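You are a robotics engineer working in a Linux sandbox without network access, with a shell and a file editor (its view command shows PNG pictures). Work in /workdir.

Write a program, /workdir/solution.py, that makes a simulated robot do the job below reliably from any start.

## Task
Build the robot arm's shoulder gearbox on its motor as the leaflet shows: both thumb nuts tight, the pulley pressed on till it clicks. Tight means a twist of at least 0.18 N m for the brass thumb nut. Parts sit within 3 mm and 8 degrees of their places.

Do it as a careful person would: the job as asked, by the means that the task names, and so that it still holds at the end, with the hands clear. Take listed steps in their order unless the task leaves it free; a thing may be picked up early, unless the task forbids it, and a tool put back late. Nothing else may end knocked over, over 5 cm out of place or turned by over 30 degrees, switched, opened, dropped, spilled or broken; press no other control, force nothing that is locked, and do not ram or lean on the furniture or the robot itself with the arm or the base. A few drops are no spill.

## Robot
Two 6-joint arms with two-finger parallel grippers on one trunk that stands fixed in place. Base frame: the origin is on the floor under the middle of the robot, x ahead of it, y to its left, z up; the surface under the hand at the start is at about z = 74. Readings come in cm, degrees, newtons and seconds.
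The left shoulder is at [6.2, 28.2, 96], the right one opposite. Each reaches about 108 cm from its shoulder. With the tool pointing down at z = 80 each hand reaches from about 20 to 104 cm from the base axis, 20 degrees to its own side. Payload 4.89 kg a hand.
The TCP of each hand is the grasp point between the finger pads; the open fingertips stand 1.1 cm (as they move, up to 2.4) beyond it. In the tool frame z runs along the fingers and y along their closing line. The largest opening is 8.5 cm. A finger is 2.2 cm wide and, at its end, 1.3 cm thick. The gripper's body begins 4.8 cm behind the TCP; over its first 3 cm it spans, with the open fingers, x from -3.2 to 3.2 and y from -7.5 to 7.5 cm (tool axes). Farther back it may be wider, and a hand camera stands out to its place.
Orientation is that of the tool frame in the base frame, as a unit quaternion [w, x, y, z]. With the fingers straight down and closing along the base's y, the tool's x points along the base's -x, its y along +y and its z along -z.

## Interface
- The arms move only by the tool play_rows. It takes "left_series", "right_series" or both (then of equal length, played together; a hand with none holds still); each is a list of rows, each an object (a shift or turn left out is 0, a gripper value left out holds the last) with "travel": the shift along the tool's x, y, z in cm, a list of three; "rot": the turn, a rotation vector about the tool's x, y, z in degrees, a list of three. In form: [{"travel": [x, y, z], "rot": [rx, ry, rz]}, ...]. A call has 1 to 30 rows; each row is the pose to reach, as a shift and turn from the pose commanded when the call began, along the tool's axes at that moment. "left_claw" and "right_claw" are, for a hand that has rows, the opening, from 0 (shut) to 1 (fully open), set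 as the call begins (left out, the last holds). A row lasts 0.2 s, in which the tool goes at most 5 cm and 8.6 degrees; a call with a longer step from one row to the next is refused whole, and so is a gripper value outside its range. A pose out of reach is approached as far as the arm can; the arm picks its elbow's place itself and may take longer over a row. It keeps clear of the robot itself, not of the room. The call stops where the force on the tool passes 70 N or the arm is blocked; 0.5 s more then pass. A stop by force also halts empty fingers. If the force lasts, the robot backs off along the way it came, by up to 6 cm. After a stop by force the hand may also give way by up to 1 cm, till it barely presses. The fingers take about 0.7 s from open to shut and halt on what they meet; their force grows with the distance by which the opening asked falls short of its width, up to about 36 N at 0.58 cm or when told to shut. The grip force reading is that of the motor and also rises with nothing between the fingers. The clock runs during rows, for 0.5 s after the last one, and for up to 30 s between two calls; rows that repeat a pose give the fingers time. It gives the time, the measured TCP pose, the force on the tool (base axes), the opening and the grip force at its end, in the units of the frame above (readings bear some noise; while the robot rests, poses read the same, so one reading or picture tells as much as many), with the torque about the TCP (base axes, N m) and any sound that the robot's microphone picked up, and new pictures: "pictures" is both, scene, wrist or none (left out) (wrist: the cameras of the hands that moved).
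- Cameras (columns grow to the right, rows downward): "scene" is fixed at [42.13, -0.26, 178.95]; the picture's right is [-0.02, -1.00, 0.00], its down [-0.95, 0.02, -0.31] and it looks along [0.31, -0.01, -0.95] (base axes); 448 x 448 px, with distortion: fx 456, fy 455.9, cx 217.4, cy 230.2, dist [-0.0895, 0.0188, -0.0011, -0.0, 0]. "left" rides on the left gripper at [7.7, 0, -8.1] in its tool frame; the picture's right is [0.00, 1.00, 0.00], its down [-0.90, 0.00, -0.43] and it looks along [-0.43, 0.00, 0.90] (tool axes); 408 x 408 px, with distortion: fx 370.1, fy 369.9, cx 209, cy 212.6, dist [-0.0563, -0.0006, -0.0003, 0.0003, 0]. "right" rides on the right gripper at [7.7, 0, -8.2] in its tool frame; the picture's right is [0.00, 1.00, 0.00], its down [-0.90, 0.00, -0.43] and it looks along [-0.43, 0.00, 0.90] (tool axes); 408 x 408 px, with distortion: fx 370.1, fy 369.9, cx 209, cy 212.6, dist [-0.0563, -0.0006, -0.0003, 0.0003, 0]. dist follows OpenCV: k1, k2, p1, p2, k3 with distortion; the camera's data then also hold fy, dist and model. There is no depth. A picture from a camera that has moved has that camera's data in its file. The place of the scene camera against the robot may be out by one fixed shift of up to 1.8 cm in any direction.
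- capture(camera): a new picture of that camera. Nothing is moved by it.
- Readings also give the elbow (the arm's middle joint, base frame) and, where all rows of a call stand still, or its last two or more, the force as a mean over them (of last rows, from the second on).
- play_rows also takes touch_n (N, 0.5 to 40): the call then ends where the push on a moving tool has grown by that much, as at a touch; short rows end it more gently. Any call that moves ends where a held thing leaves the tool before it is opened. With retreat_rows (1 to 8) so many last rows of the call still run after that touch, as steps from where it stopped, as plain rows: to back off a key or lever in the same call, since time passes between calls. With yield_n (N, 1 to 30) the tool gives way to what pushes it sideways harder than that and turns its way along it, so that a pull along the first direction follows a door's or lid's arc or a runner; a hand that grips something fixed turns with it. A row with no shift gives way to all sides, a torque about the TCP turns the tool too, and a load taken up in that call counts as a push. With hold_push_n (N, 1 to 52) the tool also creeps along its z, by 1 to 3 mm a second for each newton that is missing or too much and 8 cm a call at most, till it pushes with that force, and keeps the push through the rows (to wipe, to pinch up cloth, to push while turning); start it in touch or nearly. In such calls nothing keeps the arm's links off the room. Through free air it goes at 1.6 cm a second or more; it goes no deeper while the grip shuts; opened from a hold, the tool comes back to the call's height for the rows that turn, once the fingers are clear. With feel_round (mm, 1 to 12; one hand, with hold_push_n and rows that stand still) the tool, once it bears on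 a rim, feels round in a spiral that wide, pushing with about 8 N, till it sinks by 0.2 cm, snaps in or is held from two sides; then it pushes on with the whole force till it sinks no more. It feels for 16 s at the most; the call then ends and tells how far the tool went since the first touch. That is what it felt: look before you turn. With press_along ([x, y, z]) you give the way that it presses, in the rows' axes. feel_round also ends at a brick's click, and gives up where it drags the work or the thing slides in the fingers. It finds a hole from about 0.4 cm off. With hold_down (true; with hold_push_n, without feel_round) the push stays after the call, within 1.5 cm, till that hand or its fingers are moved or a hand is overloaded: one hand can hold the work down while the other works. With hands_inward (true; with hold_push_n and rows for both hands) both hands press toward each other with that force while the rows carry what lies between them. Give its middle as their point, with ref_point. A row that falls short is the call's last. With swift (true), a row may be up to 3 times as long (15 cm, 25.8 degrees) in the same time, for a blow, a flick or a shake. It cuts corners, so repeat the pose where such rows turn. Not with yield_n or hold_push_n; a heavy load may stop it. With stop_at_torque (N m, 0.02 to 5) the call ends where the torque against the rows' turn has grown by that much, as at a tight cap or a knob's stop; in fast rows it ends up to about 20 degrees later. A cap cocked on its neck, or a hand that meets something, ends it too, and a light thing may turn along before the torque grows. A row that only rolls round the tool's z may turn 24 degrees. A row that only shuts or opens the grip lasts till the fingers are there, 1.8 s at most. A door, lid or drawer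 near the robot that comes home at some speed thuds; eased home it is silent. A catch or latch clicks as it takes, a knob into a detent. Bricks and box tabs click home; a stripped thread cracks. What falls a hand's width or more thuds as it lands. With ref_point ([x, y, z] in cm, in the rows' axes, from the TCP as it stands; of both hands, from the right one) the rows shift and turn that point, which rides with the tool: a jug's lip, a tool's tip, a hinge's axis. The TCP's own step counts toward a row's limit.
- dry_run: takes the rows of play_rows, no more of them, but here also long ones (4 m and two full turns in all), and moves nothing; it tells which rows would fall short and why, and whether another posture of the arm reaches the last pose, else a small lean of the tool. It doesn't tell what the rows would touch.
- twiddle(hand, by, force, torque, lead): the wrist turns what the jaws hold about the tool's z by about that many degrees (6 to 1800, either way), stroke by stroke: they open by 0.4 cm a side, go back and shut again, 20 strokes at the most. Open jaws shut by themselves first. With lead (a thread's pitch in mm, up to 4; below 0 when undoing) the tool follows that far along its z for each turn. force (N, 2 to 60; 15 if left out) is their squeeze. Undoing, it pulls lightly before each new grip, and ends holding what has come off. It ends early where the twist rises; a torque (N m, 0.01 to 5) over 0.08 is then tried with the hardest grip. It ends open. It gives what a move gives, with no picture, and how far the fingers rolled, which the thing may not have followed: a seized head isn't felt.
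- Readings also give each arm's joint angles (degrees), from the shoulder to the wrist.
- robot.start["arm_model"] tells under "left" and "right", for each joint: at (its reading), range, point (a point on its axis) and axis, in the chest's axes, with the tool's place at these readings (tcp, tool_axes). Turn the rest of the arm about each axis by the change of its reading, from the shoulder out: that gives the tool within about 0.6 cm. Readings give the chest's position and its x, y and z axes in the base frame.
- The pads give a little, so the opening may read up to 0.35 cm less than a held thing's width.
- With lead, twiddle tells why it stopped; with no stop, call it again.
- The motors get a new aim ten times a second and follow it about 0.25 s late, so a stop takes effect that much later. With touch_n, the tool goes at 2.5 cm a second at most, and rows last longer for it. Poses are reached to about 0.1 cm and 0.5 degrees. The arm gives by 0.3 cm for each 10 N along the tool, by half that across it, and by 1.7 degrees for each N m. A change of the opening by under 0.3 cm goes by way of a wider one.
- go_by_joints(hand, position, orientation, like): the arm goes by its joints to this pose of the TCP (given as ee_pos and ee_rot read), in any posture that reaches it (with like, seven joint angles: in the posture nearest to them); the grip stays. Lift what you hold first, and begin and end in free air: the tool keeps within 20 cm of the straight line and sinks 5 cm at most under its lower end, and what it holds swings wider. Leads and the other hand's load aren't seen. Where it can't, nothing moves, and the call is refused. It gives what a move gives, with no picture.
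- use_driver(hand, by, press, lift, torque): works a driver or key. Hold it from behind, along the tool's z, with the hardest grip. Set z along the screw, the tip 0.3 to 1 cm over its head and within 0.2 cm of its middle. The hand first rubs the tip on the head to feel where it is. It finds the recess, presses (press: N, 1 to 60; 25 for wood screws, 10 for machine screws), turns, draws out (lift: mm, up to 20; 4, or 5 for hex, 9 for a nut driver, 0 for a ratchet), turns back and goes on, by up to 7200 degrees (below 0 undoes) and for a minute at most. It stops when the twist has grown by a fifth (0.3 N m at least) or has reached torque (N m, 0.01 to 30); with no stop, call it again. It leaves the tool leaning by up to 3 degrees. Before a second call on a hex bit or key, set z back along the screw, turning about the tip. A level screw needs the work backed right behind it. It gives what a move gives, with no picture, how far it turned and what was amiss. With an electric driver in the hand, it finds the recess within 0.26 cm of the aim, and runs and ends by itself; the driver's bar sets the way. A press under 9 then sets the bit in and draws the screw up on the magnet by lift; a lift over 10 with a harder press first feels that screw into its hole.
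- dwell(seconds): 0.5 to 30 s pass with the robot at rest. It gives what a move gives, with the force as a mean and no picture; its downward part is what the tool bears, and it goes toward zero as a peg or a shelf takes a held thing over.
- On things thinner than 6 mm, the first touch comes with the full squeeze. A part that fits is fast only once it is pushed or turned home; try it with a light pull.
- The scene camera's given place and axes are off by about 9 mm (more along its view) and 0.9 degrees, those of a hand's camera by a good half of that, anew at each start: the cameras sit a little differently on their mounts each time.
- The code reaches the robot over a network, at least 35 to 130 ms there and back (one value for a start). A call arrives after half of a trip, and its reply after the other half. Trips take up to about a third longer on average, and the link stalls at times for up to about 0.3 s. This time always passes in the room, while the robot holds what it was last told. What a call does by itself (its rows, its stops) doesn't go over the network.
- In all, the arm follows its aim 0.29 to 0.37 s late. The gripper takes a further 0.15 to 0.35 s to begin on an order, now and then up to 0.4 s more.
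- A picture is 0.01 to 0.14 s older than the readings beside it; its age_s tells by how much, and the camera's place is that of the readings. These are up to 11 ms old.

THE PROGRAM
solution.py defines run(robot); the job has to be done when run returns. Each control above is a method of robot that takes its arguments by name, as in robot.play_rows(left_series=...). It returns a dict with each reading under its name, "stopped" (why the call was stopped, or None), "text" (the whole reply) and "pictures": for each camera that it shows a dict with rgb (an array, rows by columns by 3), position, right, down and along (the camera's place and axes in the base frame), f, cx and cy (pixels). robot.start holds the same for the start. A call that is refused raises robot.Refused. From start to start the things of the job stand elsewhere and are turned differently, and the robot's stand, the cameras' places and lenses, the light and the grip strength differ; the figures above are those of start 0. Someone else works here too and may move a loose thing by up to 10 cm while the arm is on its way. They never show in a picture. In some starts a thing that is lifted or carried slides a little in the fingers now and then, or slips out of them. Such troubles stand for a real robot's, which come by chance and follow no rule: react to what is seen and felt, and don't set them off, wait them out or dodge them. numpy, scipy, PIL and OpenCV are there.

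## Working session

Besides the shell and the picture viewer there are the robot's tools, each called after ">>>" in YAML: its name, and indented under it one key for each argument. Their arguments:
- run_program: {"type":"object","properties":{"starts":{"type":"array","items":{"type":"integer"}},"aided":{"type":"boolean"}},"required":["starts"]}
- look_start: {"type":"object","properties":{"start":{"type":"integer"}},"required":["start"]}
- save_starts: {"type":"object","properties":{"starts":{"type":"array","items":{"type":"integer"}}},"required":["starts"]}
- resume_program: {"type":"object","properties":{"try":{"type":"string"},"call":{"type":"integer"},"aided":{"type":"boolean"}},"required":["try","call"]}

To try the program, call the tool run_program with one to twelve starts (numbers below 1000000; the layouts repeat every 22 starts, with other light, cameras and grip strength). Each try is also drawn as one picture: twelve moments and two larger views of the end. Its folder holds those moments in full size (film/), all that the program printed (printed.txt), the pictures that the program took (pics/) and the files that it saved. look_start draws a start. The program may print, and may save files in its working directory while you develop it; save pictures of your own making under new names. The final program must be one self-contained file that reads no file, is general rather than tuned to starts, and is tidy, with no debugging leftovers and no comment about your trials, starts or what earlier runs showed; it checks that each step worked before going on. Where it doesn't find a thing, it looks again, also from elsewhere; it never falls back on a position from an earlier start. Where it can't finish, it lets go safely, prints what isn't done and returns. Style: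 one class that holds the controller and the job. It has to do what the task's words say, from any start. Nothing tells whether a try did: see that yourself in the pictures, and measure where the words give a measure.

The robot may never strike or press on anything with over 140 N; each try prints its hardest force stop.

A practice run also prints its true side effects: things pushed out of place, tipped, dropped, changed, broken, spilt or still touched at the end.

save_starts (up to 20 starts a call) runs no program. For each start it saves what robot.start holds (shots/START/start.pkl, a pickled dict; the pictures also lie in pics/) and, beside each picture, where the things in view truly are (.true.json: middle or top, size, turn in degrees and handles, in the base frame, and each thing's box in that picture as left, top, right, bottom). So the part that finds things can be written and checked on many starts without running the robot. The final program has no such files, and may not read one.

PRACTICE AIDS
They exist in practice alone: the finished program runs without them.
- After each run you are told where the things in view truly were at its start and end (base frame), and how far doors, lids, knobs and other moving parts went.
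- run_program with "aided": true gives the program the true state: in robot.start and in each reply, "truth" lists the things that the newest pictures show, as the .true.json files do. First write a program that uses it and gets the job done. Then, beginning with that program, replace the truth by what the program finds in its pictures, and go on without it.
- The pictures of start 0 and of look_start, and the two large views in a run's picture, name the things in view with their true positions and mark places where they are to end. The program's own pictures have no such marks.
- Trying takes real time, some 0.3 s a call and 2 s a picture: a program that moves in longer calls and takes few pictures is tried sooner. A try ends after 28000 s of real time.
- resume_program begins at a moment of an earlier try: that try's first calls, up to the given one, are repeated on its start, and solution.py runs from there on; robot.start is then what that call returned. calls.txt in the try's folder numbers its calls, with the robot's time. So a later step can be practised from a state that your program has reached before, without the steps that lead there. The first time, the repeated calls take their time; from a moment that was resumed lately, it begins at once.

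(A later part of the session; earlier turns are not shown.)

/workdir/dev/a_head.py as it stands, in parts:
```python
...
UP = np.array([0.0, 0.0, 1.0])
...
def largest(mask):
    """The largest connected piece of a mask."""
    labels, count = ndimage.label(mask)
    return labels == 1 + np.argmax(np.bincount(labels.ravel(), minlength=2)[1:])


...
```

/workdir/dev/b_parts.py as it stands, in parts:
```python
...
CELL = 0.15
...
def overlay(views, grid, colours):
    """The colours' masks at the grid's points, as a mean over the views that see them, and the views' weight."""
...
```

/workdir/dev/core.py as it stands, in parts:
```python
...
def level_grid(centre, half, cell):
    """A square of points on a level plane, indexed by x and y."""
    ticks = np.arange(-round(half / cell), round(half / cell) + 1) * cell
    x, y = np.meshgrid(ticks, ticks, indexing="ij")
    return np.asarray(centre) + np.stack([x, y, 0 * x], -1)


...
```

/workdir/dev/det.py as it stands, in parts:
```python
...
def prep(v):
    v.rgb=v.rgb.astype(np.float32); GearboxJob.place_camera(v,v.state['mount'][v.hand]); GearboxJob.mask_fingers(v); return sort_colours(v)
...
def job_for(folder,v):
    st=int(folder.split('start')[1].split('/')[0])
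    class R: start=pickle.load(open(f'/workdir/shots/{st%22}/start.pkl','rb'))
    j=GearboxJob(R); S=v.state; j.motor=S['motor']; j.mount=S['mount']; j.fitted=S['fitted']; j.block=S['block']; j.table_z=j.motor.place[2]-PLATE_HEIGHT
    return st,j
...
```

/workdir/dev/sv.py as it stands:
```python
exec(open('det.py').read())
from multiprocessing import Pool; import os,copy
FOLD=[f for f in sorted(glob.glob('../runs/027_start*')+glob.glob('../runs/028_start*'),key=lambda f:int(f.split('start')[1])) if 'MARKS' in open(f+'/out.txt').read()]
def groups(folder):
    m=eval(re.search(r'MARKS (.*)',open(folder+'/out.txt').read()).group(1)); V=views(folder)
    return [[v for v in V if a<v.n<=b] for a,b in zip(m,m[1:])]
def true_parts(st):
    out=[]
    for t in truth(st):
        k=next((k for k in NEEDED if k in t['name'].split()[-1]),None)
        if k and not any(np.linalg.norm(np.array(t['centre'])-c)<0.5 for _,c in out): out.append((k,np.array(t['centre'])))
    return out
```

View /tmp/m.png

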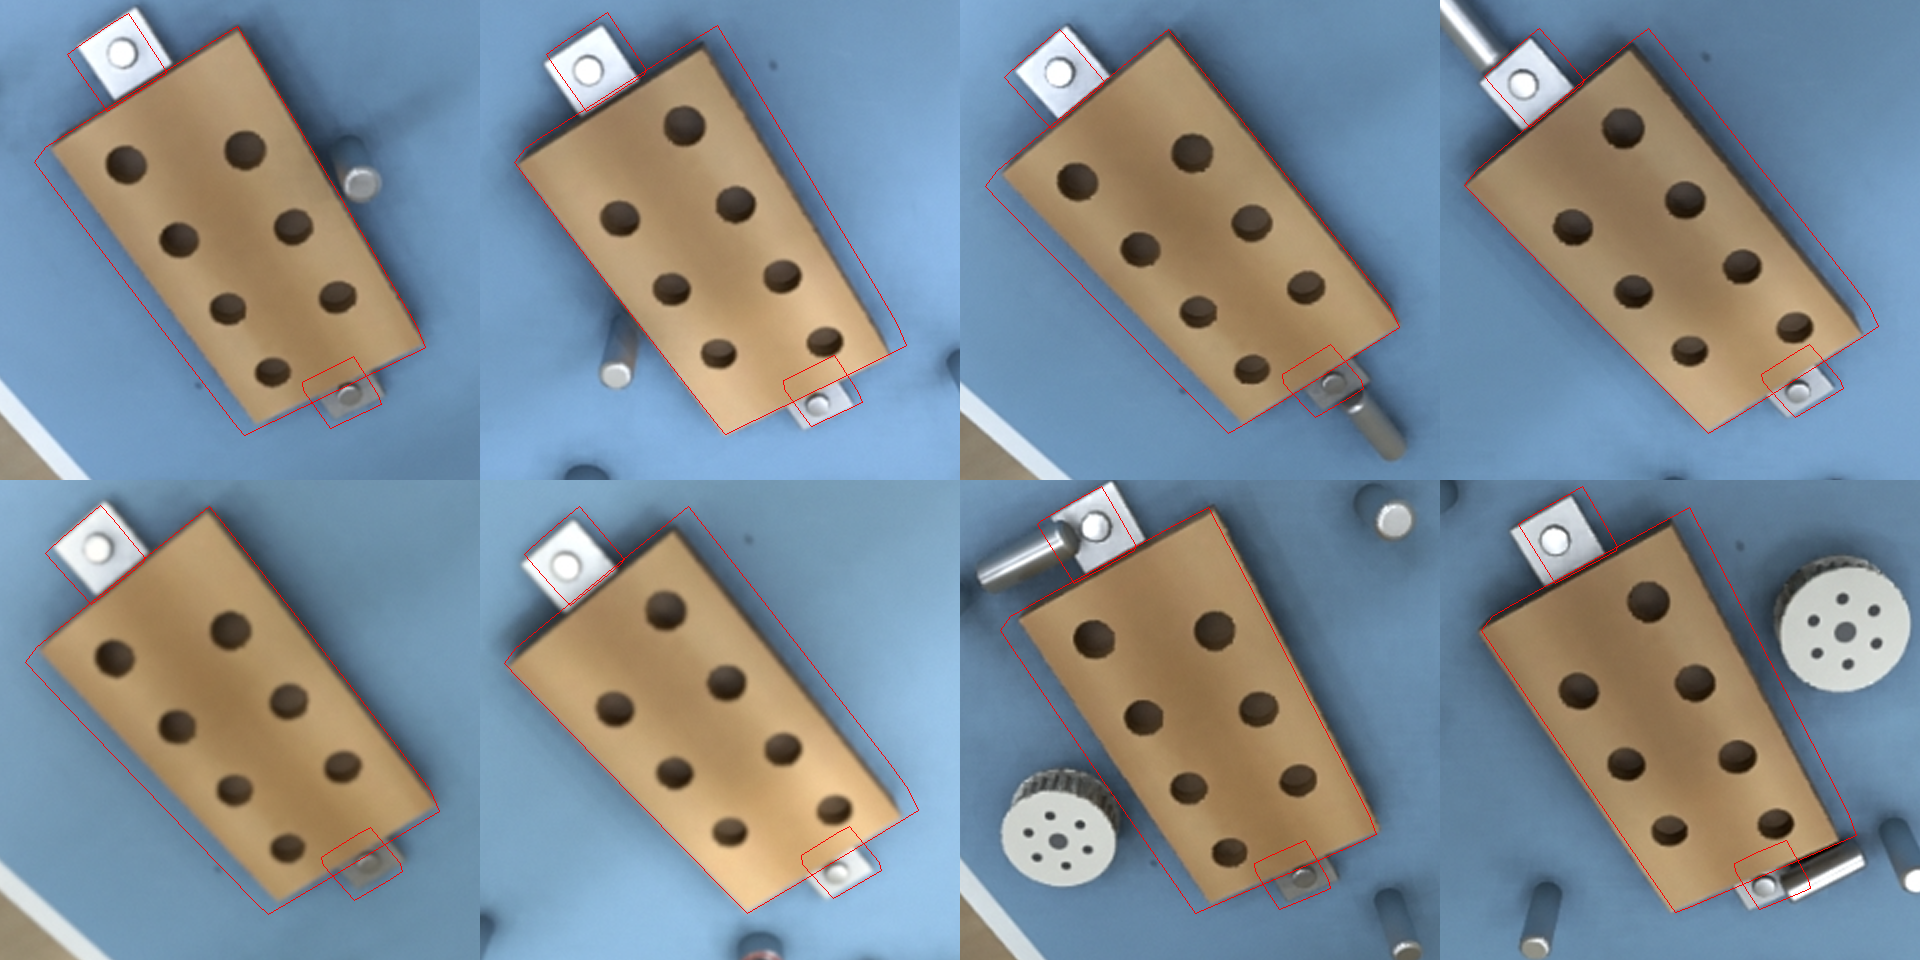

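```bash
cd /workdir/dev; grep -h "^inspect [0-9]* pin " ../runs/025_start*/out.txt ../runs/022_start*/out.txt | sed 's/.*\]//' | awk '$3>0.3{print $2}' | sort -n | head -20 | tr '\n' ' '; echo
cat > t28.py <<'E'
exec(open('sv.py').read())
def one(folder):
    G=groups(folder); st,j=job_for(folder,G[4][0]); L=[]
    for k in (0,1,2,4):
        V=[prep(v) for v in G[k]]; grid=level_grid(j.block.place,12.0,CELL)
        W=[overlay(V,grid+h*UP,['wood'])[0][0]>0.5 for h in (1.5,0.0,0.5)]
        for w in (W[0],W[0]&W[1],W[0]&W[2])[:3 if k<4 else 1]:
            w=largest(ndimage.binary_opening(w,iterations=3)); c,s,y=cv2.minAreaRect(grid[w][:,:2].astype(np.float32))
            L.append('%.1fx%.1f@%.1f,%.1f'%(max(s),min(s),*(np.array(c)-j.block.place[:2])))
        L.append('|')
    return f'{st} '+' '.join(L)
if __name__=='__main__':
    for L in Pool(2).imap(one,FOLD): print(L,flush=True)
E
time OMP_NUM_THREADS=1 python t28.py
```

```text
0.0 0.0 0.0 0.0 0.0 0.0 0.0 0.0 0.0 0.0 0.0 0.0 0.0 0.0 0.0 0.0 0.0 0.0 0.0 0.0 
3 13.2x7.8@-0.0,0.0 12.9x6.8@0.5,0.2 13.0x7.2@0.3,0.1 | 12.9x7.7@0.1,0.2 12.9x6.7@0.4,0.2 12.9x7.2@0.3,0.1 | 12.9x7.7@0.1,0.1 13.0x7.1@0.4,0.2 12.9x7.1@0.4,0.1 | 13.0x7.2@0.3,0.1 |
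44 13.2x7.8@-0.0,0.0 12.9x6.8@0.5,0.2 12.9x7.2@0.3,0.2 | 12.9x7.7@0.1,0.2 12.9x6.8@0.4,0.2 12.9x6.9@0.3,0.2 | 12.9x7.8@0.0,0.2 13.0x7.1@0.3,0.1 13.0x7.1@0.3,0.1 | 13.0x7.1@0.4,0.2 |
45 13.2x7.8@0.0,0.0 12.7x6.7@0.4,0.1 12.9x7.1@0.2,0.0 | 13.2x7.7@0.1,-0.1 12.6x6.6@0.3,0.1 12.9x7.1@0.2,0.0 | 13.1x7.5@0.2,-0.1 12.9x6.9@0.3,-0.0 12.9x7.1@0.2,-0.0 | 13.2x7.2@0.3,0.0 |
46 13.2x7.8@0.0,0.0 13.1x6.9@0.4,0.1 13.1x7.2@0.3,0.1 | 13.0x7.5@-0.0,0.1 13.1x6.8@0.4,0.1 13.1x7.1@0.2,0.1 | 13.0x7.8@0.0,0.2 13.1x7.2@0.3,0.2 13.1x7.2@0.3,0.2 | 13.1x7.1@0.4,0.1 |
47 13.2x7.8@0.0,0.0 13.1x6.9@0.4,0.1 13.1x7.2@0.3,0.1 | 13.1x8.1@0.3,0.1 13.1x7.3@0.7,0.1 13.1x7.7@0.5,0.1 | 13.1x7.8@0.0,0.1 13.1x7.2@0.3,0.1 13.1x7.2@0.3,0.1 | 13.1x7.4@0.4,0.1 |
48 13.3x7.8@0.0,0.1 12.9x6.6@0.4,0.0 13.0x6.9@0.3,0.1 | 13.4x7.5@0.0,-0.1 12.7x6.6@0.3,0.1 13.0x7.1@0.2,0.1 | 13.2x7.8@0.0,0.0 13.0x6.9@0.3,-0.1 13.0x7.1@0.2,-0.1 | 13.0x7.2@0.3,0.1 |
49 13.2x7.8@-0.0,0.0 12.7x6.6@0.4,0.1 12.9x7.1@0.2,-0.0 | 13.4x7.5@0.0,-0.1 12.8x6.4@0.4,0.2 13.1x6.9@0.3,0.1 | 12.9x7.5@-0.0,-0.0 12.9x6.9@0.3,0.0 12.9x7.1@0.2,-0.0 | 13.1x7.2@0.3,0.1 |
50 13.4x7.8@0.0,0.1 12.7x6.8@0.4,0.1 13.1x7.2@0.3,0.1 | 13.5x8.0@0.1,-0.2 12.9x6.8@0.4,0.2 13.1x7.1@0.2,0.1 | 13.2x7.5@0.2,0.0 13.1x7.1@0.4,0.1 13.1x7.2@0.3,0.1 | 13.0x7.2@0.3,0.1 |
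51 13.4x7.8@0.0,0.1 13.0x6.9@0.4,0.2 13.0x7.2@0.3,0.2 | 13.0x7.5@-0.2,0.2 13.0x6.6@0.3,0.2 13.0x6.9@0.1,0.2 | 13.0x7.8@0.0,0.2 13.0x7.2@0.3,0.2 13.0x7.2@0.3,0.2 | 13.0x7.1@0.4,0.2 |
52 13.3x7.8@0.0,0.1 12.9x6.6@0.4,0.0 13.0x7.2@0.3,0.1 | 13.3x7.7@0.1,-0.1 12.7x6.6@0.3,0.1 13.1x6.9@0.3,0.1 | 13.2x7.8@-0.0,0.0 12.9x6.9@0.3,0.0 12.9x7.2@0.3,0.0 | 13.1x7.2@0.3,0.1 |
53 13.2x7.8@0.0,0.0 13.2x6.8@0.5,0.0 13.2x7.1@0.4,0.0 | 12.9x7.5@0.0,0.0 12.9x6.8@0.4,0.0 12.9x7.1@0.2,0.0 | 13.1x7.8@0.0,0.1 13.1x7.1@0.4,0.1 13.1x7.1@0.4,0.1 | 13.1x7.2@0.4,0.1 |
54 13.3x7.8@-0.0,0.1 12.9x6.9@0.5,0.2 13.2x7.2@0.3,0.1 | 13.3x7.5@-0.0,-0.1 12.8x6.6@0.3,0.2 12.9x6.9@0.1,0.2 | 13.1x7.8@0.0,0.1 12.9x7.2@0.3,0.2 12.9x7.2@0.3,0.2 | 13.1x7.2@0.3,0.1 |
55 13.3x7.8@-0.0,0.1 13.0x6.9@0.4,0.2 13.0x7.2@0.3,0.2 | 12.9x7.8@-0.0,0.2 12.9x6.7@0.4,0.2 12.9x7.1@0.2,0.2 | 12.9x7.8@0.0,0.1 12.9x7.2@0.3,0.2 12.9x7.2@0.3,0.1 | 13.2x7.2@0.3,0.2 |
56 13.1x7.8@0.0,0.1 13.1x6.8@0.5,0.1 13.1x7.1@0.4,0.1 | 13.0x7.5@-0.0,0.1 13.0x6.7@0.4,0.1 13.0x6.9@0.3,0.1 | 13.0x7.8@-0.0,0.1 13.1x7.2@0.3,0.1 13.0x7.1@0.4,0.1 | 13.1x7.1@0.4,0.1 |
57 13.3x7.8@-0.0,0.1 12.9x6.7@0.5,0.1 13.0x7.2@0.3,0.1 | 13.4x7.7@0.1,-0.1 12.7x6.7@0.4,0.2 12.9x7.1@0.2,0.1 | 13.2x6.9@0.4,0.0 12.9x6.9@0.4,0.0 12.9x6.9@0.4,0.0 | 13.1x7.2@0.3,0.1 |
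58 13.4x7.7@0.1,0.1 12.9x6.8@0.5,0.0 13.0x7.1@0.4,0.1 | 13.4x7.7@0.1,-0.1 12.8x6.7@0.4,0.1 13.0x7.1@0.4,0.1 | 13.2x7.8@-0.0,0.0 12.9x7.1@0.4,0.0 12.9x7.1@0.4,0.0 | 13.0x7.2@0.4,0.1 |
59 13.2x7.7@-0.1,0.0 12.7x6.6@0.4,0.1 13.1x7.1@0.2,0.1 | 13.2x7.3@-0.1,-0.1 12.6x6.6@0.3,0.1 12.7x6.9@0.1,0.1 | 13.1x7.7@-0.1,0.1 12.9x7.1@0.2,0.0 12.9x7.1@0.2,0.0 | 13.1x7.2@0.3,0.1 |
60 13.2x7.8@0.0,0.0 12.9x6.9@0.4,0.2 13.1x7.2@0.3,0.1 | 13.5x7.7@0.1,-0.1 12.8x6.8@0.4,0.2 12.9x7.1@0.2,0.2 | 13.2x7.7@0.1,0.1 12.9x7.1@0.3,0.0 13.0x7.1@0.3,0.0 | 13.0x7.2@0.3,0.1 |
61 13.2x7.8@-0.0,0.0 12.9x6.9@0.4,0.2 13.0x7.2@0.3,0.1 | 13.1x7.8@0.0,0.1 13.0x6.7@0.4,0.1 13.0x7.2@0.3,0.1 | 12.9x7.8@0.0,0.2 12.9x7.2@0.3,0.2 12.9x7.2@0.3,0.2 | 13.0x7.2@0.3,0.2 |
62 13.2x7.8@0.0,0.0 12.7x6.7@0.5,0.1 12.9x7.2@0.3,0.0 | 13.3x7.7@0.1,-0.1 12.9x6.8@0.4,0.2 13.1x7.1@0.4,0.1 | 13.1x7.7@0.1,-0.1 12.9x6.7@0.4,-0.0 12.9x7.1@0.4,0.0 | 13.2x7.2@0.3,0.0 |
63 13.3x7.8@-0.0,0.1 13.2x6.9@0.4,0.2 13.2x7.2@0.3,0.2 | 13.0x7.7@0.1,0.1 13.0x6.8@0.4,0.1 13.0x7.2@0.3,0.1 | 13.2x7.8@-0.0,0.2 13.2x7.2@0.3,0.2 13.0x7.2@0.3,0.1 | 13.2x7.2@0.3,0.2 |
64 13.2x7.8@-0.0,0.0 12.9x6.9@0.4,0.2 13.1x7.2@0.3,0.1 | 13.1x7.7@0.1,0.1 13.1x6.9@0.4,0.1 13.1x7.2@0.3,0.1 | 12.9x7.8@-0.0,0.2 12.9x7.1@0.4,0.2 12.9x7.2@0.3,0.2 | 13.1x7.1@0.4,0.1 |
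65 13.5x7.8@-0.0,0.0 12.9x6.9@0.4,0.0 13.2x7.2@0.3,0.0 | 13.5x7.8@0.0,-0.2 12.9x6.6@0.3,0.0 13.0x7.1@0.2,-0.1 | 13.3x7.8@-0.0,-0.1 12.9x7.1@0.4,0.0 13.0x7.2@0.3,-0.1 | 13.2x7.2@0.3,0.0 |
real	0m27.712s
user	0m50.212s
sys	0m1.749s
```

```bash
cd /workdir/dev; ls; wc -l a_head.py b_parts.py c_class.py d_stock.py e_job.py harness.py x9.py; cat build.sh; cat a_head.py b_parts.py
```

```text
W0.pkl
a_head.py
b_parts.py
base.py
build.sh
c_class.py
cal1.py
col.py
collect.py
core.py
d_stock.py
det.py
digest.py
drops.py
e_job.py
edit.py
geo.py
geo2.py
geo3.py
harness.py
mock.py
mont.py
old
old2
old3
old4
p1.py
p2.py
p3.py
p4.py
rot.py
sv.py
t1.py
t10.py
t11.py
t12.py
t13.py
t14.py
t15.py
t16.py
t17.py
t18.py
t19.py
t2.py
t20.py
t21.py
t22.py
t23.py
t24.py
t25.py
t26.py
t27.py
t28.py
t3.py
t4.py
t5.py
t6.py
t7.py
t8.py
t9.py
truth.py
vis.py
x1.py
x10.py
x11.py
x12.py
x13.py
x14.py
x2.py
x3.py
x4.py
x5.py
x6.py
x7.py
x8.py
x9.py
  147 a_head.py
  356 b_parts.py
  323 c_class.py
  224 d_stock.py
  470 e_job.py
   64 harness.py
    3 x9.py
 1587 total
#!/bin/bash
cd /workdir/dev; cat a_head.py b_parts.py c_class.py d_stock.py e_job.py harness.py $1 > ../solution.py; python -m py_compile ../solution.py && echo built
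"""Builds the shoulder gearbox on its motor, following the leaflet. Units: cm, degrees, N."""
from itertools import product
from types import SimpleNamespace as Record

import cv2
import numpy as np
from scipy import ndimage
from scipy.optimize import least_squares
from scipy.spatial import cKDTree
from scipy.spatial.distance import cdist
from scipy.spatial.transform import Rotation

HANDS = ("left", "right")
UP = np.array([0.0, 0.0, 1.0])
TABLE_Z = 74.0

# The arm: shoulder-to-wrist length in use, the wrist's offsets, and the last joint's range in use.
ARM_LENGTH, WRIST_SIDE, WRIST_STEP, TOOL_LENGTH, ROLL_RANGE = 81.0, 13.4, 10.0, 24.2, 166.0
WRIST_RADIUS, CARRY_STEP = 6.5, 2.0
FULL_OPENING, JITTER, COMPLIANCE = 8.5, 0.055, np.array([0.015, 0.015, 0.03])
TOOL_DOWN = np.diag([-1.0, 1.0, -1.0])
CAMERA_PLACE = np.array([7.7, 0.0, -8.1])
CAMERA_AXES = Rotation.from_euler("zy", [90.0, -25.52], degrees=True).as_matrix()

# The motor. Heights count from the top of its plate, angles from the direction of its cam.
PLATE_HEIGHT, CAM_OFFSET, RING_RADIUS, HOLE_RADIUS, STUD_RADIUS = 6.4, 0.3, 3.2, 0.63, 5.8
CAM_TIP, STANDOFF_TOP, COVER_TOP, BOSS_TOP, STUD_TOP, SHAFT_TOP = 1.9, 2.4, 3.0, 4.0, 4.3, 6.0
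PIN_FOOT, ROTOR_FOOT, BEARING_FOOT, PULLEY_FOOT = -1.0, 0.45, 3.35, 4.78
THREAD_LENGTH, THREAD_PITCH, NUT_TORQUE = 0.75, 0.125, 0.3
BASE_HEIGHT, BLOCK_HEIGHT = 1.0, 1.5
SIXTHS = np.arange(6) * 60.0


def turn(axis, degrees):
    return Rotation.from_euler(axis, degrees, degrees=True).as_matrix()


def spin(vector):
    """The rotation matrix of a rotation vector in degrees."""
    return Rotation.from_rotvec(vector, degrees=True).as_matrix()


def spin_of(matrix):
    return Rotation.from_matrix(matrix).as_rotvec(degrees=True)


def attitude(yaw, lean=0.0):
    """The tool's axes. A negative lean points the fingers away from the camera's side."""
    return turn("z", yaw) @ turn("y", lean) @ TOOL_DOWN


def wrap(angle, period=360.0):
    return (angle + period / 2) % period - period / 2


def polar(radius, angle, z=0.0):
    radius, angle, z = np.broadcast_arrays(radius, np.radians(angle), z)
    return np.stack([radius * np.cos(angle), radius * np.sin(angle), z], -1)


def unit(vector):
    return vector / np.linalg.norm(vector, axis=-1, keepdims=True)


def fingertip(opening):
    """How far the fingertips stand beyond the TCP."""
    return float(np.interp(opening, [0.0, 1.7, 3.46, 5.13, 6.82, 8.5], [2.39, 2.42, 2.33, 2.08, 1.68, 1.1]))


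def hand_boxes(opening, inner=None):
    """The hand as boxes (low corner, high corner) in the tool frame; y stands for both sides."""
    half, tip = opening / 2, fingertip(opening)
    gap = half if inner is None else inner / 2
    return np.array([
        [[-1.1, gap, tip - 4.0], [1.1, half + 1.35, fingertip(2 * gap)]],
        [[-1.5, gap, tip - 6.5], [1.5, half + 3.1, tip - 4.0]],
        [[-1.7, 5.3, -9.5], [1.7, 7.5, -3.2]],
        [[-2.2, 0.0, -10.0], [2.2, 7.5, -4.8]],
        [[-5.7, 0.0, -13.0], [9.8, 2.0, -8.1]],
        [[-5.0, 0.0, -32.0], [5.0, 5.0, -10.0]],
    ])


def circles(centres, radius, count, outward=True):
    """Points on level circles, and their normals."""
    normals = polar(1.0, np.arange(count) * 360.0 / count)
    centres = np.reshape(centres, (-1, 1, 3)).astype(float)
    points = (centres + radius * normals).reshape(-1, 3)
    return points, np.tile(normals if outward else -normals, (len(centres), 1))


def project(view, points):
    """Pixels of points of the base frame."""
    local = (np.asarray(points) - view.position) @ view.axes
    depth = np.maximum(local[..., 2], 0.1)
    x, y = np.clip(local[..., 0] / depth, -1.5, 1.5), np.clip(local[..., 1] / depth, -1.5, 1.5)
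    k1, k2, p1, p2, k3 = view.dist
    r = x * x + y * y
    gain = 1 + r * (k1 + r * (k2 + r * k3))
    u = x * gain + 2 * p1 * x * y + p2 * (r + 2 * x * x)
    v = y * gain + p1 * (r + 2 * y * y) + 2 * p2 * x * y
    return np.stack([u, v], -1) * view.focal + view.centre


def sample(image, pixels):
    return ndimage.map_coordinates(image, [pixels[..., 1], pixels[..., 0]], order=1, mode="nearest")


def find_edges(view, image, points, normals, reach, ridge=False):
    """Near each model point, the pixel where the image falls most steeply along the normal
    (or peaks, for a ridge). Gives the pixels, the normals in the picture and the contrasts."""
    pixels = project(view, points)
    tangent = unit(project(view, points + 0.01 * np.cross(UP, normals)) - pixels)
    across = np.stack([tangent[:, 1], -tangent[:, 0]], -1)
    across *= np.sign(((project(view, points + 0.01 * normals) - pixels) * across).sum(1))[:, None]
    steps = np.arange(-reach - 3, reach + 3.01, 0.25)
    profile = sample(image, pixels[:, None] + steps[None, :, None] * across[:, None])
    if ridge:
        response = -64 * ndimage.gaussian_filter1d(profile, 6, axis=1, order=2, mode="nearest")
    else:
        response = -4 * ndimage.gaussian_filter1d(profile, 3, axis=1, order=1, mode="nearest")
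    best, each = response[:, 12:-12].argmax(1) + 12, np.arange(len(points))
    before, peak, after = (response[each, best + k] for k in (-1, 0, 1))
    good = (peak >= before) & (peak >= after) & (peak > 0) & (sample(view.clear, pixels) > 0.99)
    shift = steps[best] + good * 0.125 * (before - after) / np.minimum(before - 2 * peak + after, -1e-9)
    return pixels + shift[:, None] * across, across, peak * good


def level_grid(centre, half, cell):
    """A square of points on a level plane, indexed by x and y."""
    ticks = np.arange(-round(half / cell), round(half / cell) + 1) * cell
    x, y = np.meshgrid(ticks, ticks, indexing="ij")
    return np.asarray(centre) + np.stack([x, y, 0 * x], -1)


def largest(mask):
    """The largest connected piece of a mask."""
    labels, count = ndimage.label(mask)
    return labels == 1 + np.argmax(np.bincount(labels.ravel(), minlength=2)[1:])


def convex(mask):
    """The convex hull of a mask."""
    hull = cv2.convexHull(cv2.findNonZero(mask.astype(np.uint8)))
    return cv2.fillConvexPoly(np.zeros(mask.shape, np.uint8), hull, 1) > 0


def joined(*outlines):
    return tuple(np.concatenate(arrays) for arrays in zip(*outlines))


def lozenge(middle, end, z):
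    """The outline of the cover or of the motor's plate: a middle circle tapering to two ends."""
    flank = np.degrees(np.arccos((middle - end) / STUD_RADIUS))
    share = np.linspace(0.0, 1.0, 8)[1:-1, None]
    points, normals = [], []
    for angle in np.arange(0.0, 360.0, 15.0):
        at_end = abs(wrap(angle, 180.0)) < flank
        centre = [np.sign(np.cos(np.radians(angle))) * STUD_RADIUS * at_end, 0.0, z]
        points.append([centre + polar(end if at_end else middle, angle)])
        normals.append([polar(1.0, angle)])
    for angle in (flank, -flank, 180 + flank, 180 - flank):
        tip = polar(end, angle, z) + [np.sign(np.cos(np.radians(angle))) * STUD_RADIUS, 0.0, 0.0]
        points.append(share * tip + (1 - share) * polar(middle, angle, z))
        normals.append(np.tile(polar(1.0, angle), (len(share), 1)))
    return np.concatenate(points), np.concatenate(normals)


def lobes(z):
    """The outline of the six-lobed disc: a cycloid less the radius of the ring pins."""
    t = np.arange(72) * 5.0
    path = polar(RING_RADIUS, t, z) + polar(CAM_OFFSET, 7 * t)
    normals = unit(polar(RING_RADIUS, t) + polar(7 * CAM_OFFSET, 7 * t))
    return path - 0.68 * normals, normals


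def bar(length, width, z):
    """The outline of a rectangle that lies along x."""
    sides = [([x, s * width / 2, z], [0.0, s, 0.0]) for x in np.linspace(-0.42, 0.42, 10) * length for s in (1, -1)]
    ends = [([s * length / 2, y, z], [s, 0.0, 0.0]) for y in np.linspace(-0.3, 0.3, 6) * width for s in (1, -1)]
    return tuple(np.array(column) for column in zip(*(sides + ends)))


def column(x, radius, low, high):
    """Points on an upright cylinder that stands at x."""
    heights = np.linspace(low, high, int((high - low) / 0.7) + 2)
    return circles([[x, 0.0, z] for z in heights], radius, int(8 + 8 * radius))[0]


def slab(length, width, low, high):
    """Points on the bottom and the top of a box that lies along x."""
    x, y = (np.linspace(-size / 2, size / 2, int(size / 0.7) + 2) for size in (length, width))
    return np.stack(np.meshgrid(x, y, [low, high]), -1).reshape(-1, 3)


def upright(colours, radius, width, grip, face, body, **changes):
    """A kind of loose part; its place is the middle of its foot. Its face is matched in the colours, from the score
    least on. Its body, and its shape as the tint shows it, are made of convex pieces; period is the turn that makes
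    it look the same. The fingers close on width, with their tips grip over the foot and up to slack off its middle,
    in the direction across if that is given. It can slide so far down the fingers and still be held."""
    usual = dict(colours=colours, radius=radius, width=width, grip=grip, face=face, body=body, shape=body, tilt=0.0,
                 foot=np.zeros(3), tint=colours[0], least=0.55, period=0, across=None, slack=0.7, slide=0.8)
    return Record(**{**usual, **changes})


def tipped(kind, tilt, pivot, grip, back, then, **changes):
    """The part tilted about its y axis, with the point pivot of its axis over its place. Taken at back along its
    x axis and turned in the air, it is set down as the kind then."""
    spec, axes = PARTS[kind], turn("y", tilt)
    foot = -pivot * axes[:, 2] * [1.0, 1.0, 0.0] - (np.concatenate(spec.body) @ axes[2]).min() * UP
    body = [foot + piece @ axes.T for piece in spec.body]
    pose = dict(tilt=tilt, foot=foot, body=body, shape=body[:1], grip=grip, back=back, then=then, face=None,
                radius=np.linalg.norm(np.concatenate(body)[:, :2], axis=1).max(),
                period=0 if tilt == 180 else 360, across=None if tilt == 180 else 90.0)
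    return Record(**{**vars(spec), **pose, **changes})


PARTS = {
    "cover": upright(["white"], 7.0, 3.4, 0.8, least=0.6, period=180,
                     face=joined(lozenge(4.1, 1.2, 0.6), circles(polar(STUD_RADIUS, [0, 180], 0.6), 0.47, 16, False)),
                     body=[np.r_[lozenge(4.1, 1.2, 0.0)[0], lozenge(4.1, 1.2, 0.6)[0]], column(0, 1.7, 0.6, 1.6)]),
    "pulley": upright(["white"], 2.1, 4.2, 0.5, period=60,
                      face=joined(circles([0, 0, 1.8], 2.1, 72), circles(polar(1.15, SIXTHS, 1.8), 0.2, 6, False)),
                      body=[column(0, 2.1, 0.0, 1.8)], shape=[column(0, 2.1, 1.5, 1.8)]),
    "disc": upright(["orange", "lit orange"], 2.8, 5.1, 0.3, least=0.5, period=60, across=30.0,
                    face=joined(lobes(1.2), circles([0, 0, 1.2], 1.03, 24, False),
                                circles(polar(1.7, SIXTHS, 1.2), 0.52, 12, False)),
                    body=[np.r_[lobes(0.0)[0], lobes(1.2)[0]]]),
    "rotor": upright(["teal"], 2.2, 1.2, 2.6, face=circles([0, 0, 1.4], 2.2, 48), shape=[column(0, 2.2, 0.8, 1.4)],
                     body=[column(0, 2.2, 0.8, 1.4), column(0, 1.9, 0.0, 0.8), column(0, 0.6, 1.4, 5.5)], slide=2.7),
    "nut": upright(["brass"], 1.4, 2.8, 0.4, face=circles([0, 0, 1.4], 1.35, 48), shape=[column(0, 1.4, 1.2, 1.4)],
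                   body=[column(0, 1.4, 0.4, 1.4), column(0, 0.8, 0.0, 0.4)]),
    "bearing": upright(["red"], 1.0, 2.0, 0.5, face=circles([0, 0, 1.3], 0.81, 36),
                       body=[column(0, 1.0, 0.0, 1.3)], shape=[column(0, 0.95, 1.2, 1.3)]),
    "pin": upright(["steel", "white"], 0.6, 1.2, 2.45, least=0.75, face=circles([0, 0, 3.36], 0.54, 32),
                   body=[column(0, 0.6, 0.0, 3.4)], shape=[column(0, 0.6, 3.3, 3.4)], tint="glint"),
}
PARTS.update({
    "lying pin": tipped("pin", 90, 1.7, 0.2, 0.7, "pin", colours=["steel"], least=0.55, period=180, slack=1.3,
                        face=bar(3.4, 0.95, 0.9), shape=[slab(3.3, 0.7, 0.9, 1.0)]),
    "lying bearing": tipped("bearing", 90, 0.65, 0.2, 0.9, "bearing", tint="glint", period=180,
                            shape=[slab(1.3, 1.1, 1.6, 1.7)]),
    "lying nut": tipped("nut", 90, 0.9, 0.2, 0.7, "nut"),
    "lying pulley": tipped("pulley", 90, 0.9, 0.7, 0.7, "pulley", tint="bright"),
    "lying rotor": tipped("rotor", 113, 3.8, 0.2, 0.0, "rotor"),
    "leaning rotor": tipped("rotor", 57, 3.8, 2.0, 0.0, "rotor"),
    "inverted nut": tipped("nut", 180, 0.0, 0.2, 0.2, "lying nut", face=circles([0, 0, 1.0], 1.35, 48)),
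    "inverted pulley": tipped("pulley", 180, 0.0, 0.2, 0.0, "lying pulley", face=circles([0, 0, 1.8], 2.1, 72)),
})
BY_ITS_ENDS = Record(width=3.4, grip=0.75, across=0.0, period=180, slack=0.7)
NEEDED = {"bearing": 2, "disc": 1, "pin": 7, "rotor": 1, "cover": 1, "nut": 2, "pulley": 1}
MOTOR_POSTS = [column(0, 0.3, 0.0, CAM_TIP)] + [
    column(x, *size) for x in (STUD_RADIUS, -STUD_RADIUS) for size in ((0.7, 0.0, STANDOFF_TOP), (0.4, STANDOFF_TOP, STUD_TOP))]
MOTOR_BODY = MOTOR_POSTS + [
    np.concatenate([lozenge(4.5, 1.3, z)[0] for z in (0.0, -0.8, -1.6)]),
    column(0, 4.0, -PLATE_HEIGHT, 0.0), slab(16.0, 11.2, -PLATE_HEIGHT, BASE_HEIGHT - PLATE_HEIGHT)]
UNDER_PLATE = np.concatenate([lozenge(4.5, 1.3, z)[0] for z in np.arange(-5.4, -1.6, 0.8)])
SHADES = {"steel": (1, 0, 0), "white": (1, 0, 0), "orange": (1, 0, -0.5), "brass": (1, 0, -1), "teal": (-1, 1.5, -0.5),
          "red": (2, -2, 0)}
CELL = 0.15
LEANS = (0.0, -10.0, -20.0, -30.0, 20.0, 30.0, 40.0, 50.0, 58.0)


def placed(points, thing):
    """Points of a thing's own frame in the base frame."""
    return thing.place + points @ turn("z", thing.yaw).T


def depth_in(mask):
    """How far each cell of the table's grid lies inside the mask; below 0 outside."""
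    return CELL * (ndimage.distance_transform_edt(mask) - ndimage.distance_transform_edt(~mask))


def family(kind):
    """The name of a part, whichever way up it is."""
    return kind.split()[-1]


def kinds_of(name):
    """The ways in which a part may lie that differ in their outline."""
    return [kind for kind, spec in PARTS.items() if family(kind) == name and spec.tilt != 180]


def margin(kind):
    """How far inside the table's mat a part must be: the white rim round it looks like pins."""
    return 0.8 if family(kind) == "pin" else -1.0


def height_of(kind):
    return np.concatenate(PARTS[kind].body)[:, 2].max()


def covers(piece, point):
    """Whether a convex piece lies over or under the point."""
    hull = cv2.convexHull(piece[:, :2].astype(np.float32))
    return cv2.pointPolygonTest(hull, (float(point[0]), float(point[1])), False) > 0


def ramp(value, zero, one):
    return np.clip((value - zero) / (one - zero), 0.0, 1.0)


def sort_colours(view):
    """The view, with masks of its colours as judged against the table's."""
    rgb = view.rgb + 4.0
    bluish = (rgb[..., 2] > 1.25 * rgb[..., 0]) & (rgb[..., 2] > rgb[..., 1]) & (view.clear > 0)
    view.table = np.median(rgb[bluish], 0) if bluish.sum() > 2000 else np.float32([92.0, 120.0, 145.0])
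    red, green, blue = np.moveaxis(np.log(cv2.GaussianBlur(rgb, (0, 0), 0.8) / view.table), -1, 0)
    warm, verdant = red - blue, green - (red + blue) / 2
    grey = ramp(warm, 0.15, 0.35) * ramp(warm, 0.85, 0.7) * ramp(abs(verdant + 0.03), 0.13, 0.08)
    orange = ramp(warm, 1.0, 1.2) * ramp(verdant, 0.02, -0.05)
    masks = {
        "table": ramp(abs(warm), 0.2, 0.12) * ramp(abs(verdant), 0.12, 0.07),
        "steel": grey * ramp(red, -0.35, -0.1),
        "bright": grey * ramp(red, -0.08, 0.12),
        "glint": grey * ramp(red, -0.25, -0.05) * ramp(red - ndimage.grey_opening(red, 23), 0.18, 0.38),
        "white": grey * ramp(red, 0.15, 0.35),
        "orange": orange,
        "lit orange": orange * ramp(red, 0.15, 0.4),
        "brass": ramp(warm, 0.8, 1.1) * ramp(verdant, 0.1, 0.18),
        "teal": ramp(warm, 0.1, -0.1) * ramp(verdant, 0.12, 0.25),
        "red": ramp(warm, 0.25, 0.45) * ramp(warm, 1.4, 1.1) * ramp(verdant, -0.06, -0.13),
        "wood": ramp(warm, 0.7, 0.85) * ramp(warm, 1.45, 1.25) * ramp(abs(verdant - 0.02), 0.14, 0.09),
    }
    view.masks = {colour: mask.astype(np.float16) for colour, mask in masks.items()}
    view.unclaimed = view.clear.copy()
    return view


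def stencil(kind, yaw, cell):
    """A filter that answers 1 where the part's face lies, turned by the yaw."""
    spec = PARTS[kind]
    points, normals = (array @ turn("z", yaw).T for array in spec.face)
    middle = int((spec.radius + 0.9) / cell)
    kernel = np.zeros((2 * middle + 1,) * 2, np.float32)
    taps = ((0.0, 1.0), (-0.48, -0.5), (0.48, -0.5)) if kind == "bearing" else ((-0.22, 1.0), (0.25, -1.0))
    for offset, weight in taps:
        at = (points + offset * normals)[:, :2] / cell + middle
        low, rest = np.floor(at).astype(int), at % 1.0
        for corner in ((0, 0), (0, 1), (1, 0), (1, 1)):
            np.add.at(kernel, tuple((low + corner).T), weight * (1 - abs(rest - corner)).prod(1) / len(points))
    return kernel


def overlay(views, grid, colours):
    """The colours' masks at the grid's points, as a mean over the views that see them, and the views' weight."""
    total, weight = np.zeros((len(colours),) + grid.shape[:2], np.float32), np.zeros(grid.shape[:2], np.float32)
    for view in views:
        u, v = np.moveaxis(project(view, grid).astype(np.float32), -1, 0)
        steep = -unit(grid - view.position)[..., 2]
        seen = cv2.remap(view.unclaimed, u, v, cv2.INTER_NEAREST) * ramp(steep, 0.5, 1.0).astype(np.float32) ** 2
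        weight += seen
        for layer, colour in zip(total, colours):
            layer += seen * cv2.remap(view.masks[colour].astype(np.float32), u, v, cv2.INTER_LINEAR)
    return total / np.maximum(weight, 1e-3), weight


def match(views, kind, grid, cell):
    """How well a part of the kind, standing at each of the grid's points, explains the views; and its yaw."""
    spec = PARTS[kind]
    masks, _ = overlay(views, grid + spec.face[0][0, 2] * UP, spec.colours)
    best, best_yaw = np.full(grid.shape[:2], -1.0, np.float32), np.zeros(grid.shape[:2])
    for yaw in np.arange(0.0, max(spec.period, 1), 4.0):
        kernel = stencil(kind, yaw, cell)
        score = np.max([cv2.filter2D(mask, -1, kernel, borderType=cv2.BORDER_CONSTANT) for mask in masks], 0)
        best_yaw[score > best] = yaw
        best = np.maximum(best, score)
    return best, best_yaw


def silhouette(view, pieces):
    """The pixels that convex pieces cover."""
    mask = np.zeros(view.clear.shape, np.uint8)
    for piece in filter(len, pieces):
        cv2.fillConvexPoly(mask, cv2.convexHull(project(view, piece).round().astype(np.int32)), 1)
    return mask


def claim(views, thing, body):
    """Keeps the outline of a known thing out of all later matches in these views."""
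    for view in views:
        view.unclaimed *= 1 - silhouette(view, [placed(piece, thing) for piece in body])


def traces(views, kind, grid, heights):
    """Points over the grid at which two views or more show the tint of a part of the kind, the plainest first."""
    spec, cell = PARTS[kind], grid[1, 0, 0] - grid[0, 0, 0]
    spread = 0.4 * np.ptp(spec.shape[0][:, :2], axis=0).min() / cell
    volume = []
    for height in heights:
        layers = [overlay([view], grid + height * UP, [spec.tint]) for view in views]
        layers = np.sort([ndimage.gaussian_filter(masks[0] * (weight > 0.1), spread) for masks, weight in layers], 0)
        volume.append(layers[-2] * (1.0 + layers.mean(0)))
    volume = np.array(volume)
    peaks = np.argwhere((volume == ndimage.maximum_filter(volume, (9, 11, 11))) & (volume > 0.1))
    return [grid[i, j] + heights[k] * UP for k, i, j in sorted(peaks, key=lambda peak: -volume[tuple(peak)])]


def fit_shape(views, kind, point):
    """Moves and turns a part about the point till its shape best covers what has its tint in the views."""
    spec = PARTS[kind]
    middle = np.concatenate(spec.shape).mean(0)
    window = point + column(0, PARTS[family(kind)].radius + 1.7, -1.0, 1.0)
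    patches = []
    for view in views:
        tinted = cv2.morphologyEx(view.masks[spec.tint] * view.unclaimed, cv2.MORPH_CLOSE, np.ones((3, 3), np.uint8))
        patches.append(ndimage.binary_fill_holes(tinted > 0.4) * silhouette(view, [window]))

    def part_at(values):
        return Record(kind=kind, place=values[:3] - turn("z", values[3]) @ middle, yaw=values[3])

    def overlap(values):
        pieces = [placed(piece, part_at(values)) for piece in spec.shape]
        drawn = [silhouette(view, pieces) & (view.unclaimed > 0) for view in views]
        return (sum(np.count_nonzero(a & b) for a, b in zip(drawn, patches))
                / max(1, sum(np.count_nonzero(a | b) for a, b in zip(drawn, patches))))

    fits = []
    for first in np.arange(0.0, max(spec.period, 1), 180.0):
        values = max((np.r_[point, first + yaw] for yaw in np.arange(0.0, min(max(spec.period, 1), 180), 15.0)), key=overlap)
        score = overlap(values)
        for step in (0.5, 0.25, 0.12, 0.06):
            moves = step * np.diag([1.0, 1.0, 2.0, 24.0])[:4 if spec.period else 3]
            while True:
                best, at = max(((overlap(at), at) for at in values + np.r_[moves, -moves]), key=lambda pair: pair[0])
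                if best <= score:
                    break
                score, values = best, at
        fits.append(Record(**vars(part_at(values)), score=score))
    return max(fits, key=lambda part: part.score)


def measure(view, kind, place, yaw):
    """Fits a part's face to the edges in the view. Gives place, yaw and the share of the outline that fits."""
    spec = PARTS[kind]
    points, normals = spec.face
    shade = 100.0 * view.rgb / view.table @ SHADES[spec.colours[0]]

    def outline(values):
        return placed(points + values[3] * normals, Record(place=np.r_[values[:2], place[2]], yaw=values[2]))

    def misfit(values):
        errors = ((project(view, outline(values)) - pixels) * across).sum(1) * weight
        return np.r_[errors, values[:2] - place[:2], (values[2] - yaw) * (0.01 if spec.period else 100.0), values[3] * 10.0]

    values = np.r_[place[:2], yaw, 0.0]
    for reach in (4.0, 2.5, 1.5):
        pixels, across, contrast = find_edges(view, shade, outline(values), normals @ turn("z", values[2]).T, reach,
                                              ridge=kind == "bearing")
        weight = np.clip(contrast / max(np.percentile(contrast, 75), 1e-6), 0.0, 1.0)
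        values = least_squares(misfit, values, loss="soft_l1", f_scale=0.4).x
    share = np.mean((weight > 0.15) & (abs(misfit(values)[:-4]) < 0.8 * weight))
    return np.r_[values[:2], place[2]], values[2], share


def sight(view, kind, place, reach):
    """The best match for a part within the reach of a place, with its score, measured."""
    grid = level_grid(place, PARTS[kind].radius + reach + 1.5, 0.1)
    score, yaws = match([view], kind, grid, 0.1)
    score[np.linalg.norm(grid - place, axis=2) > reach] = -1.0
    cell = np.unravel_index(score.argmax(), score.shape)
    place, yaw, share = measure(view, kind, grid[cell], yaws[cell])
    return Record(kind=kind, place=place, yaw=yaw, score=score[cell], share=share)


def is_inverted(view, part):
    """Whether a nut shows the edge of its hub, or a pulley the side without small holes."""
    name = family(part.kind)
    radii = {"nut": 0.65, "pulley": 0.95}[name] + np.linspace(0.0, 0.4, 9)[:, None]
    shade = sample(view.rgb[..., 0], project(view, part.place + polar(radii, np.arange(72) * 5.0, height_of(name))))
    return bool(np.percentile(shade, 3) < 0.85 * np.median(shade)) == (name == "nut")


def clearance(points, position, axes, boxes):
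    """The least distance from the hand's boxes to the points that stand higher than its lowest corner."""
    tips = np.array([[x, 0.0, boxes[0, 1, 2]] for x in (-1.1, 1.1)])
    local = (points[points[:, 2] > (position + tips @ axes.T)[:, 2].min() - 0.05] - position) @ axes
    local[:, 1] = abs(local[:, 1])
    outside = np.maximum(boxes[:, None, 0] - local, local - boxes[:, None, 1])
    return np.min(np.linalg.norm(np.maximum(outside, 0.0), axis=2) + np.minimum(outside.max(2), 0.0), initial=9.0)


def grip_pose(hold, place, yaw, lean=0.0):
    """The tool's pose when it holds a part that stands at the place. A leant tool holds by its lowest corner."""
    axes, along = attitude(yaw, lean), np.clip(-lean / 42.0, -1.0, 1.0)
    height = hold.grip + (1.1 - abs(along)) * abs(np.sin(np.radians(lean)))
    return place + height * UP - axes @ [along, 0.0, fingertip(hold.width)], axes


def find_drive_pins(view, foot):
    """The turn of a held rotor that is seen from the side, and how far it beats any other turn."""
    side = unit(np.cross(UP, foot - view.position))
    slope = np.linalg.norm([ndimage.gaussian_filter(np.log(layer + 20.0), 0.9, order=(0, 1))
                            for layer in np.moveaxis(view.rgb, -1, 0)], axis=0)
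    yaws = np.arange(0.0, 60.0, 0.25)
    flanks = np.array([edge * side + z * UP for edge in (-0.19, 0.19) for z in (0.15, 0.3, 0.45, 0.6)])
    points = foot + polar(1.7, yaws[:, None] + np.arange(6) * 60.0)[:, :, None] + flanks
    score = np.max([np.sqrt(sample(slope, project(view, points + shift * side + lift * UP))).mean((1, 2))
                    for shift in np.arange(-0.3, 0.31, 0.02) for lift in np.arange(-0.3, 0.31, 0.1)], 0)
    yaw = yaws[score.argmax()]
    return yaw, score.max() / score[abs(wrap(yaws - yaw, 60.0)) > 6.0].max()
```

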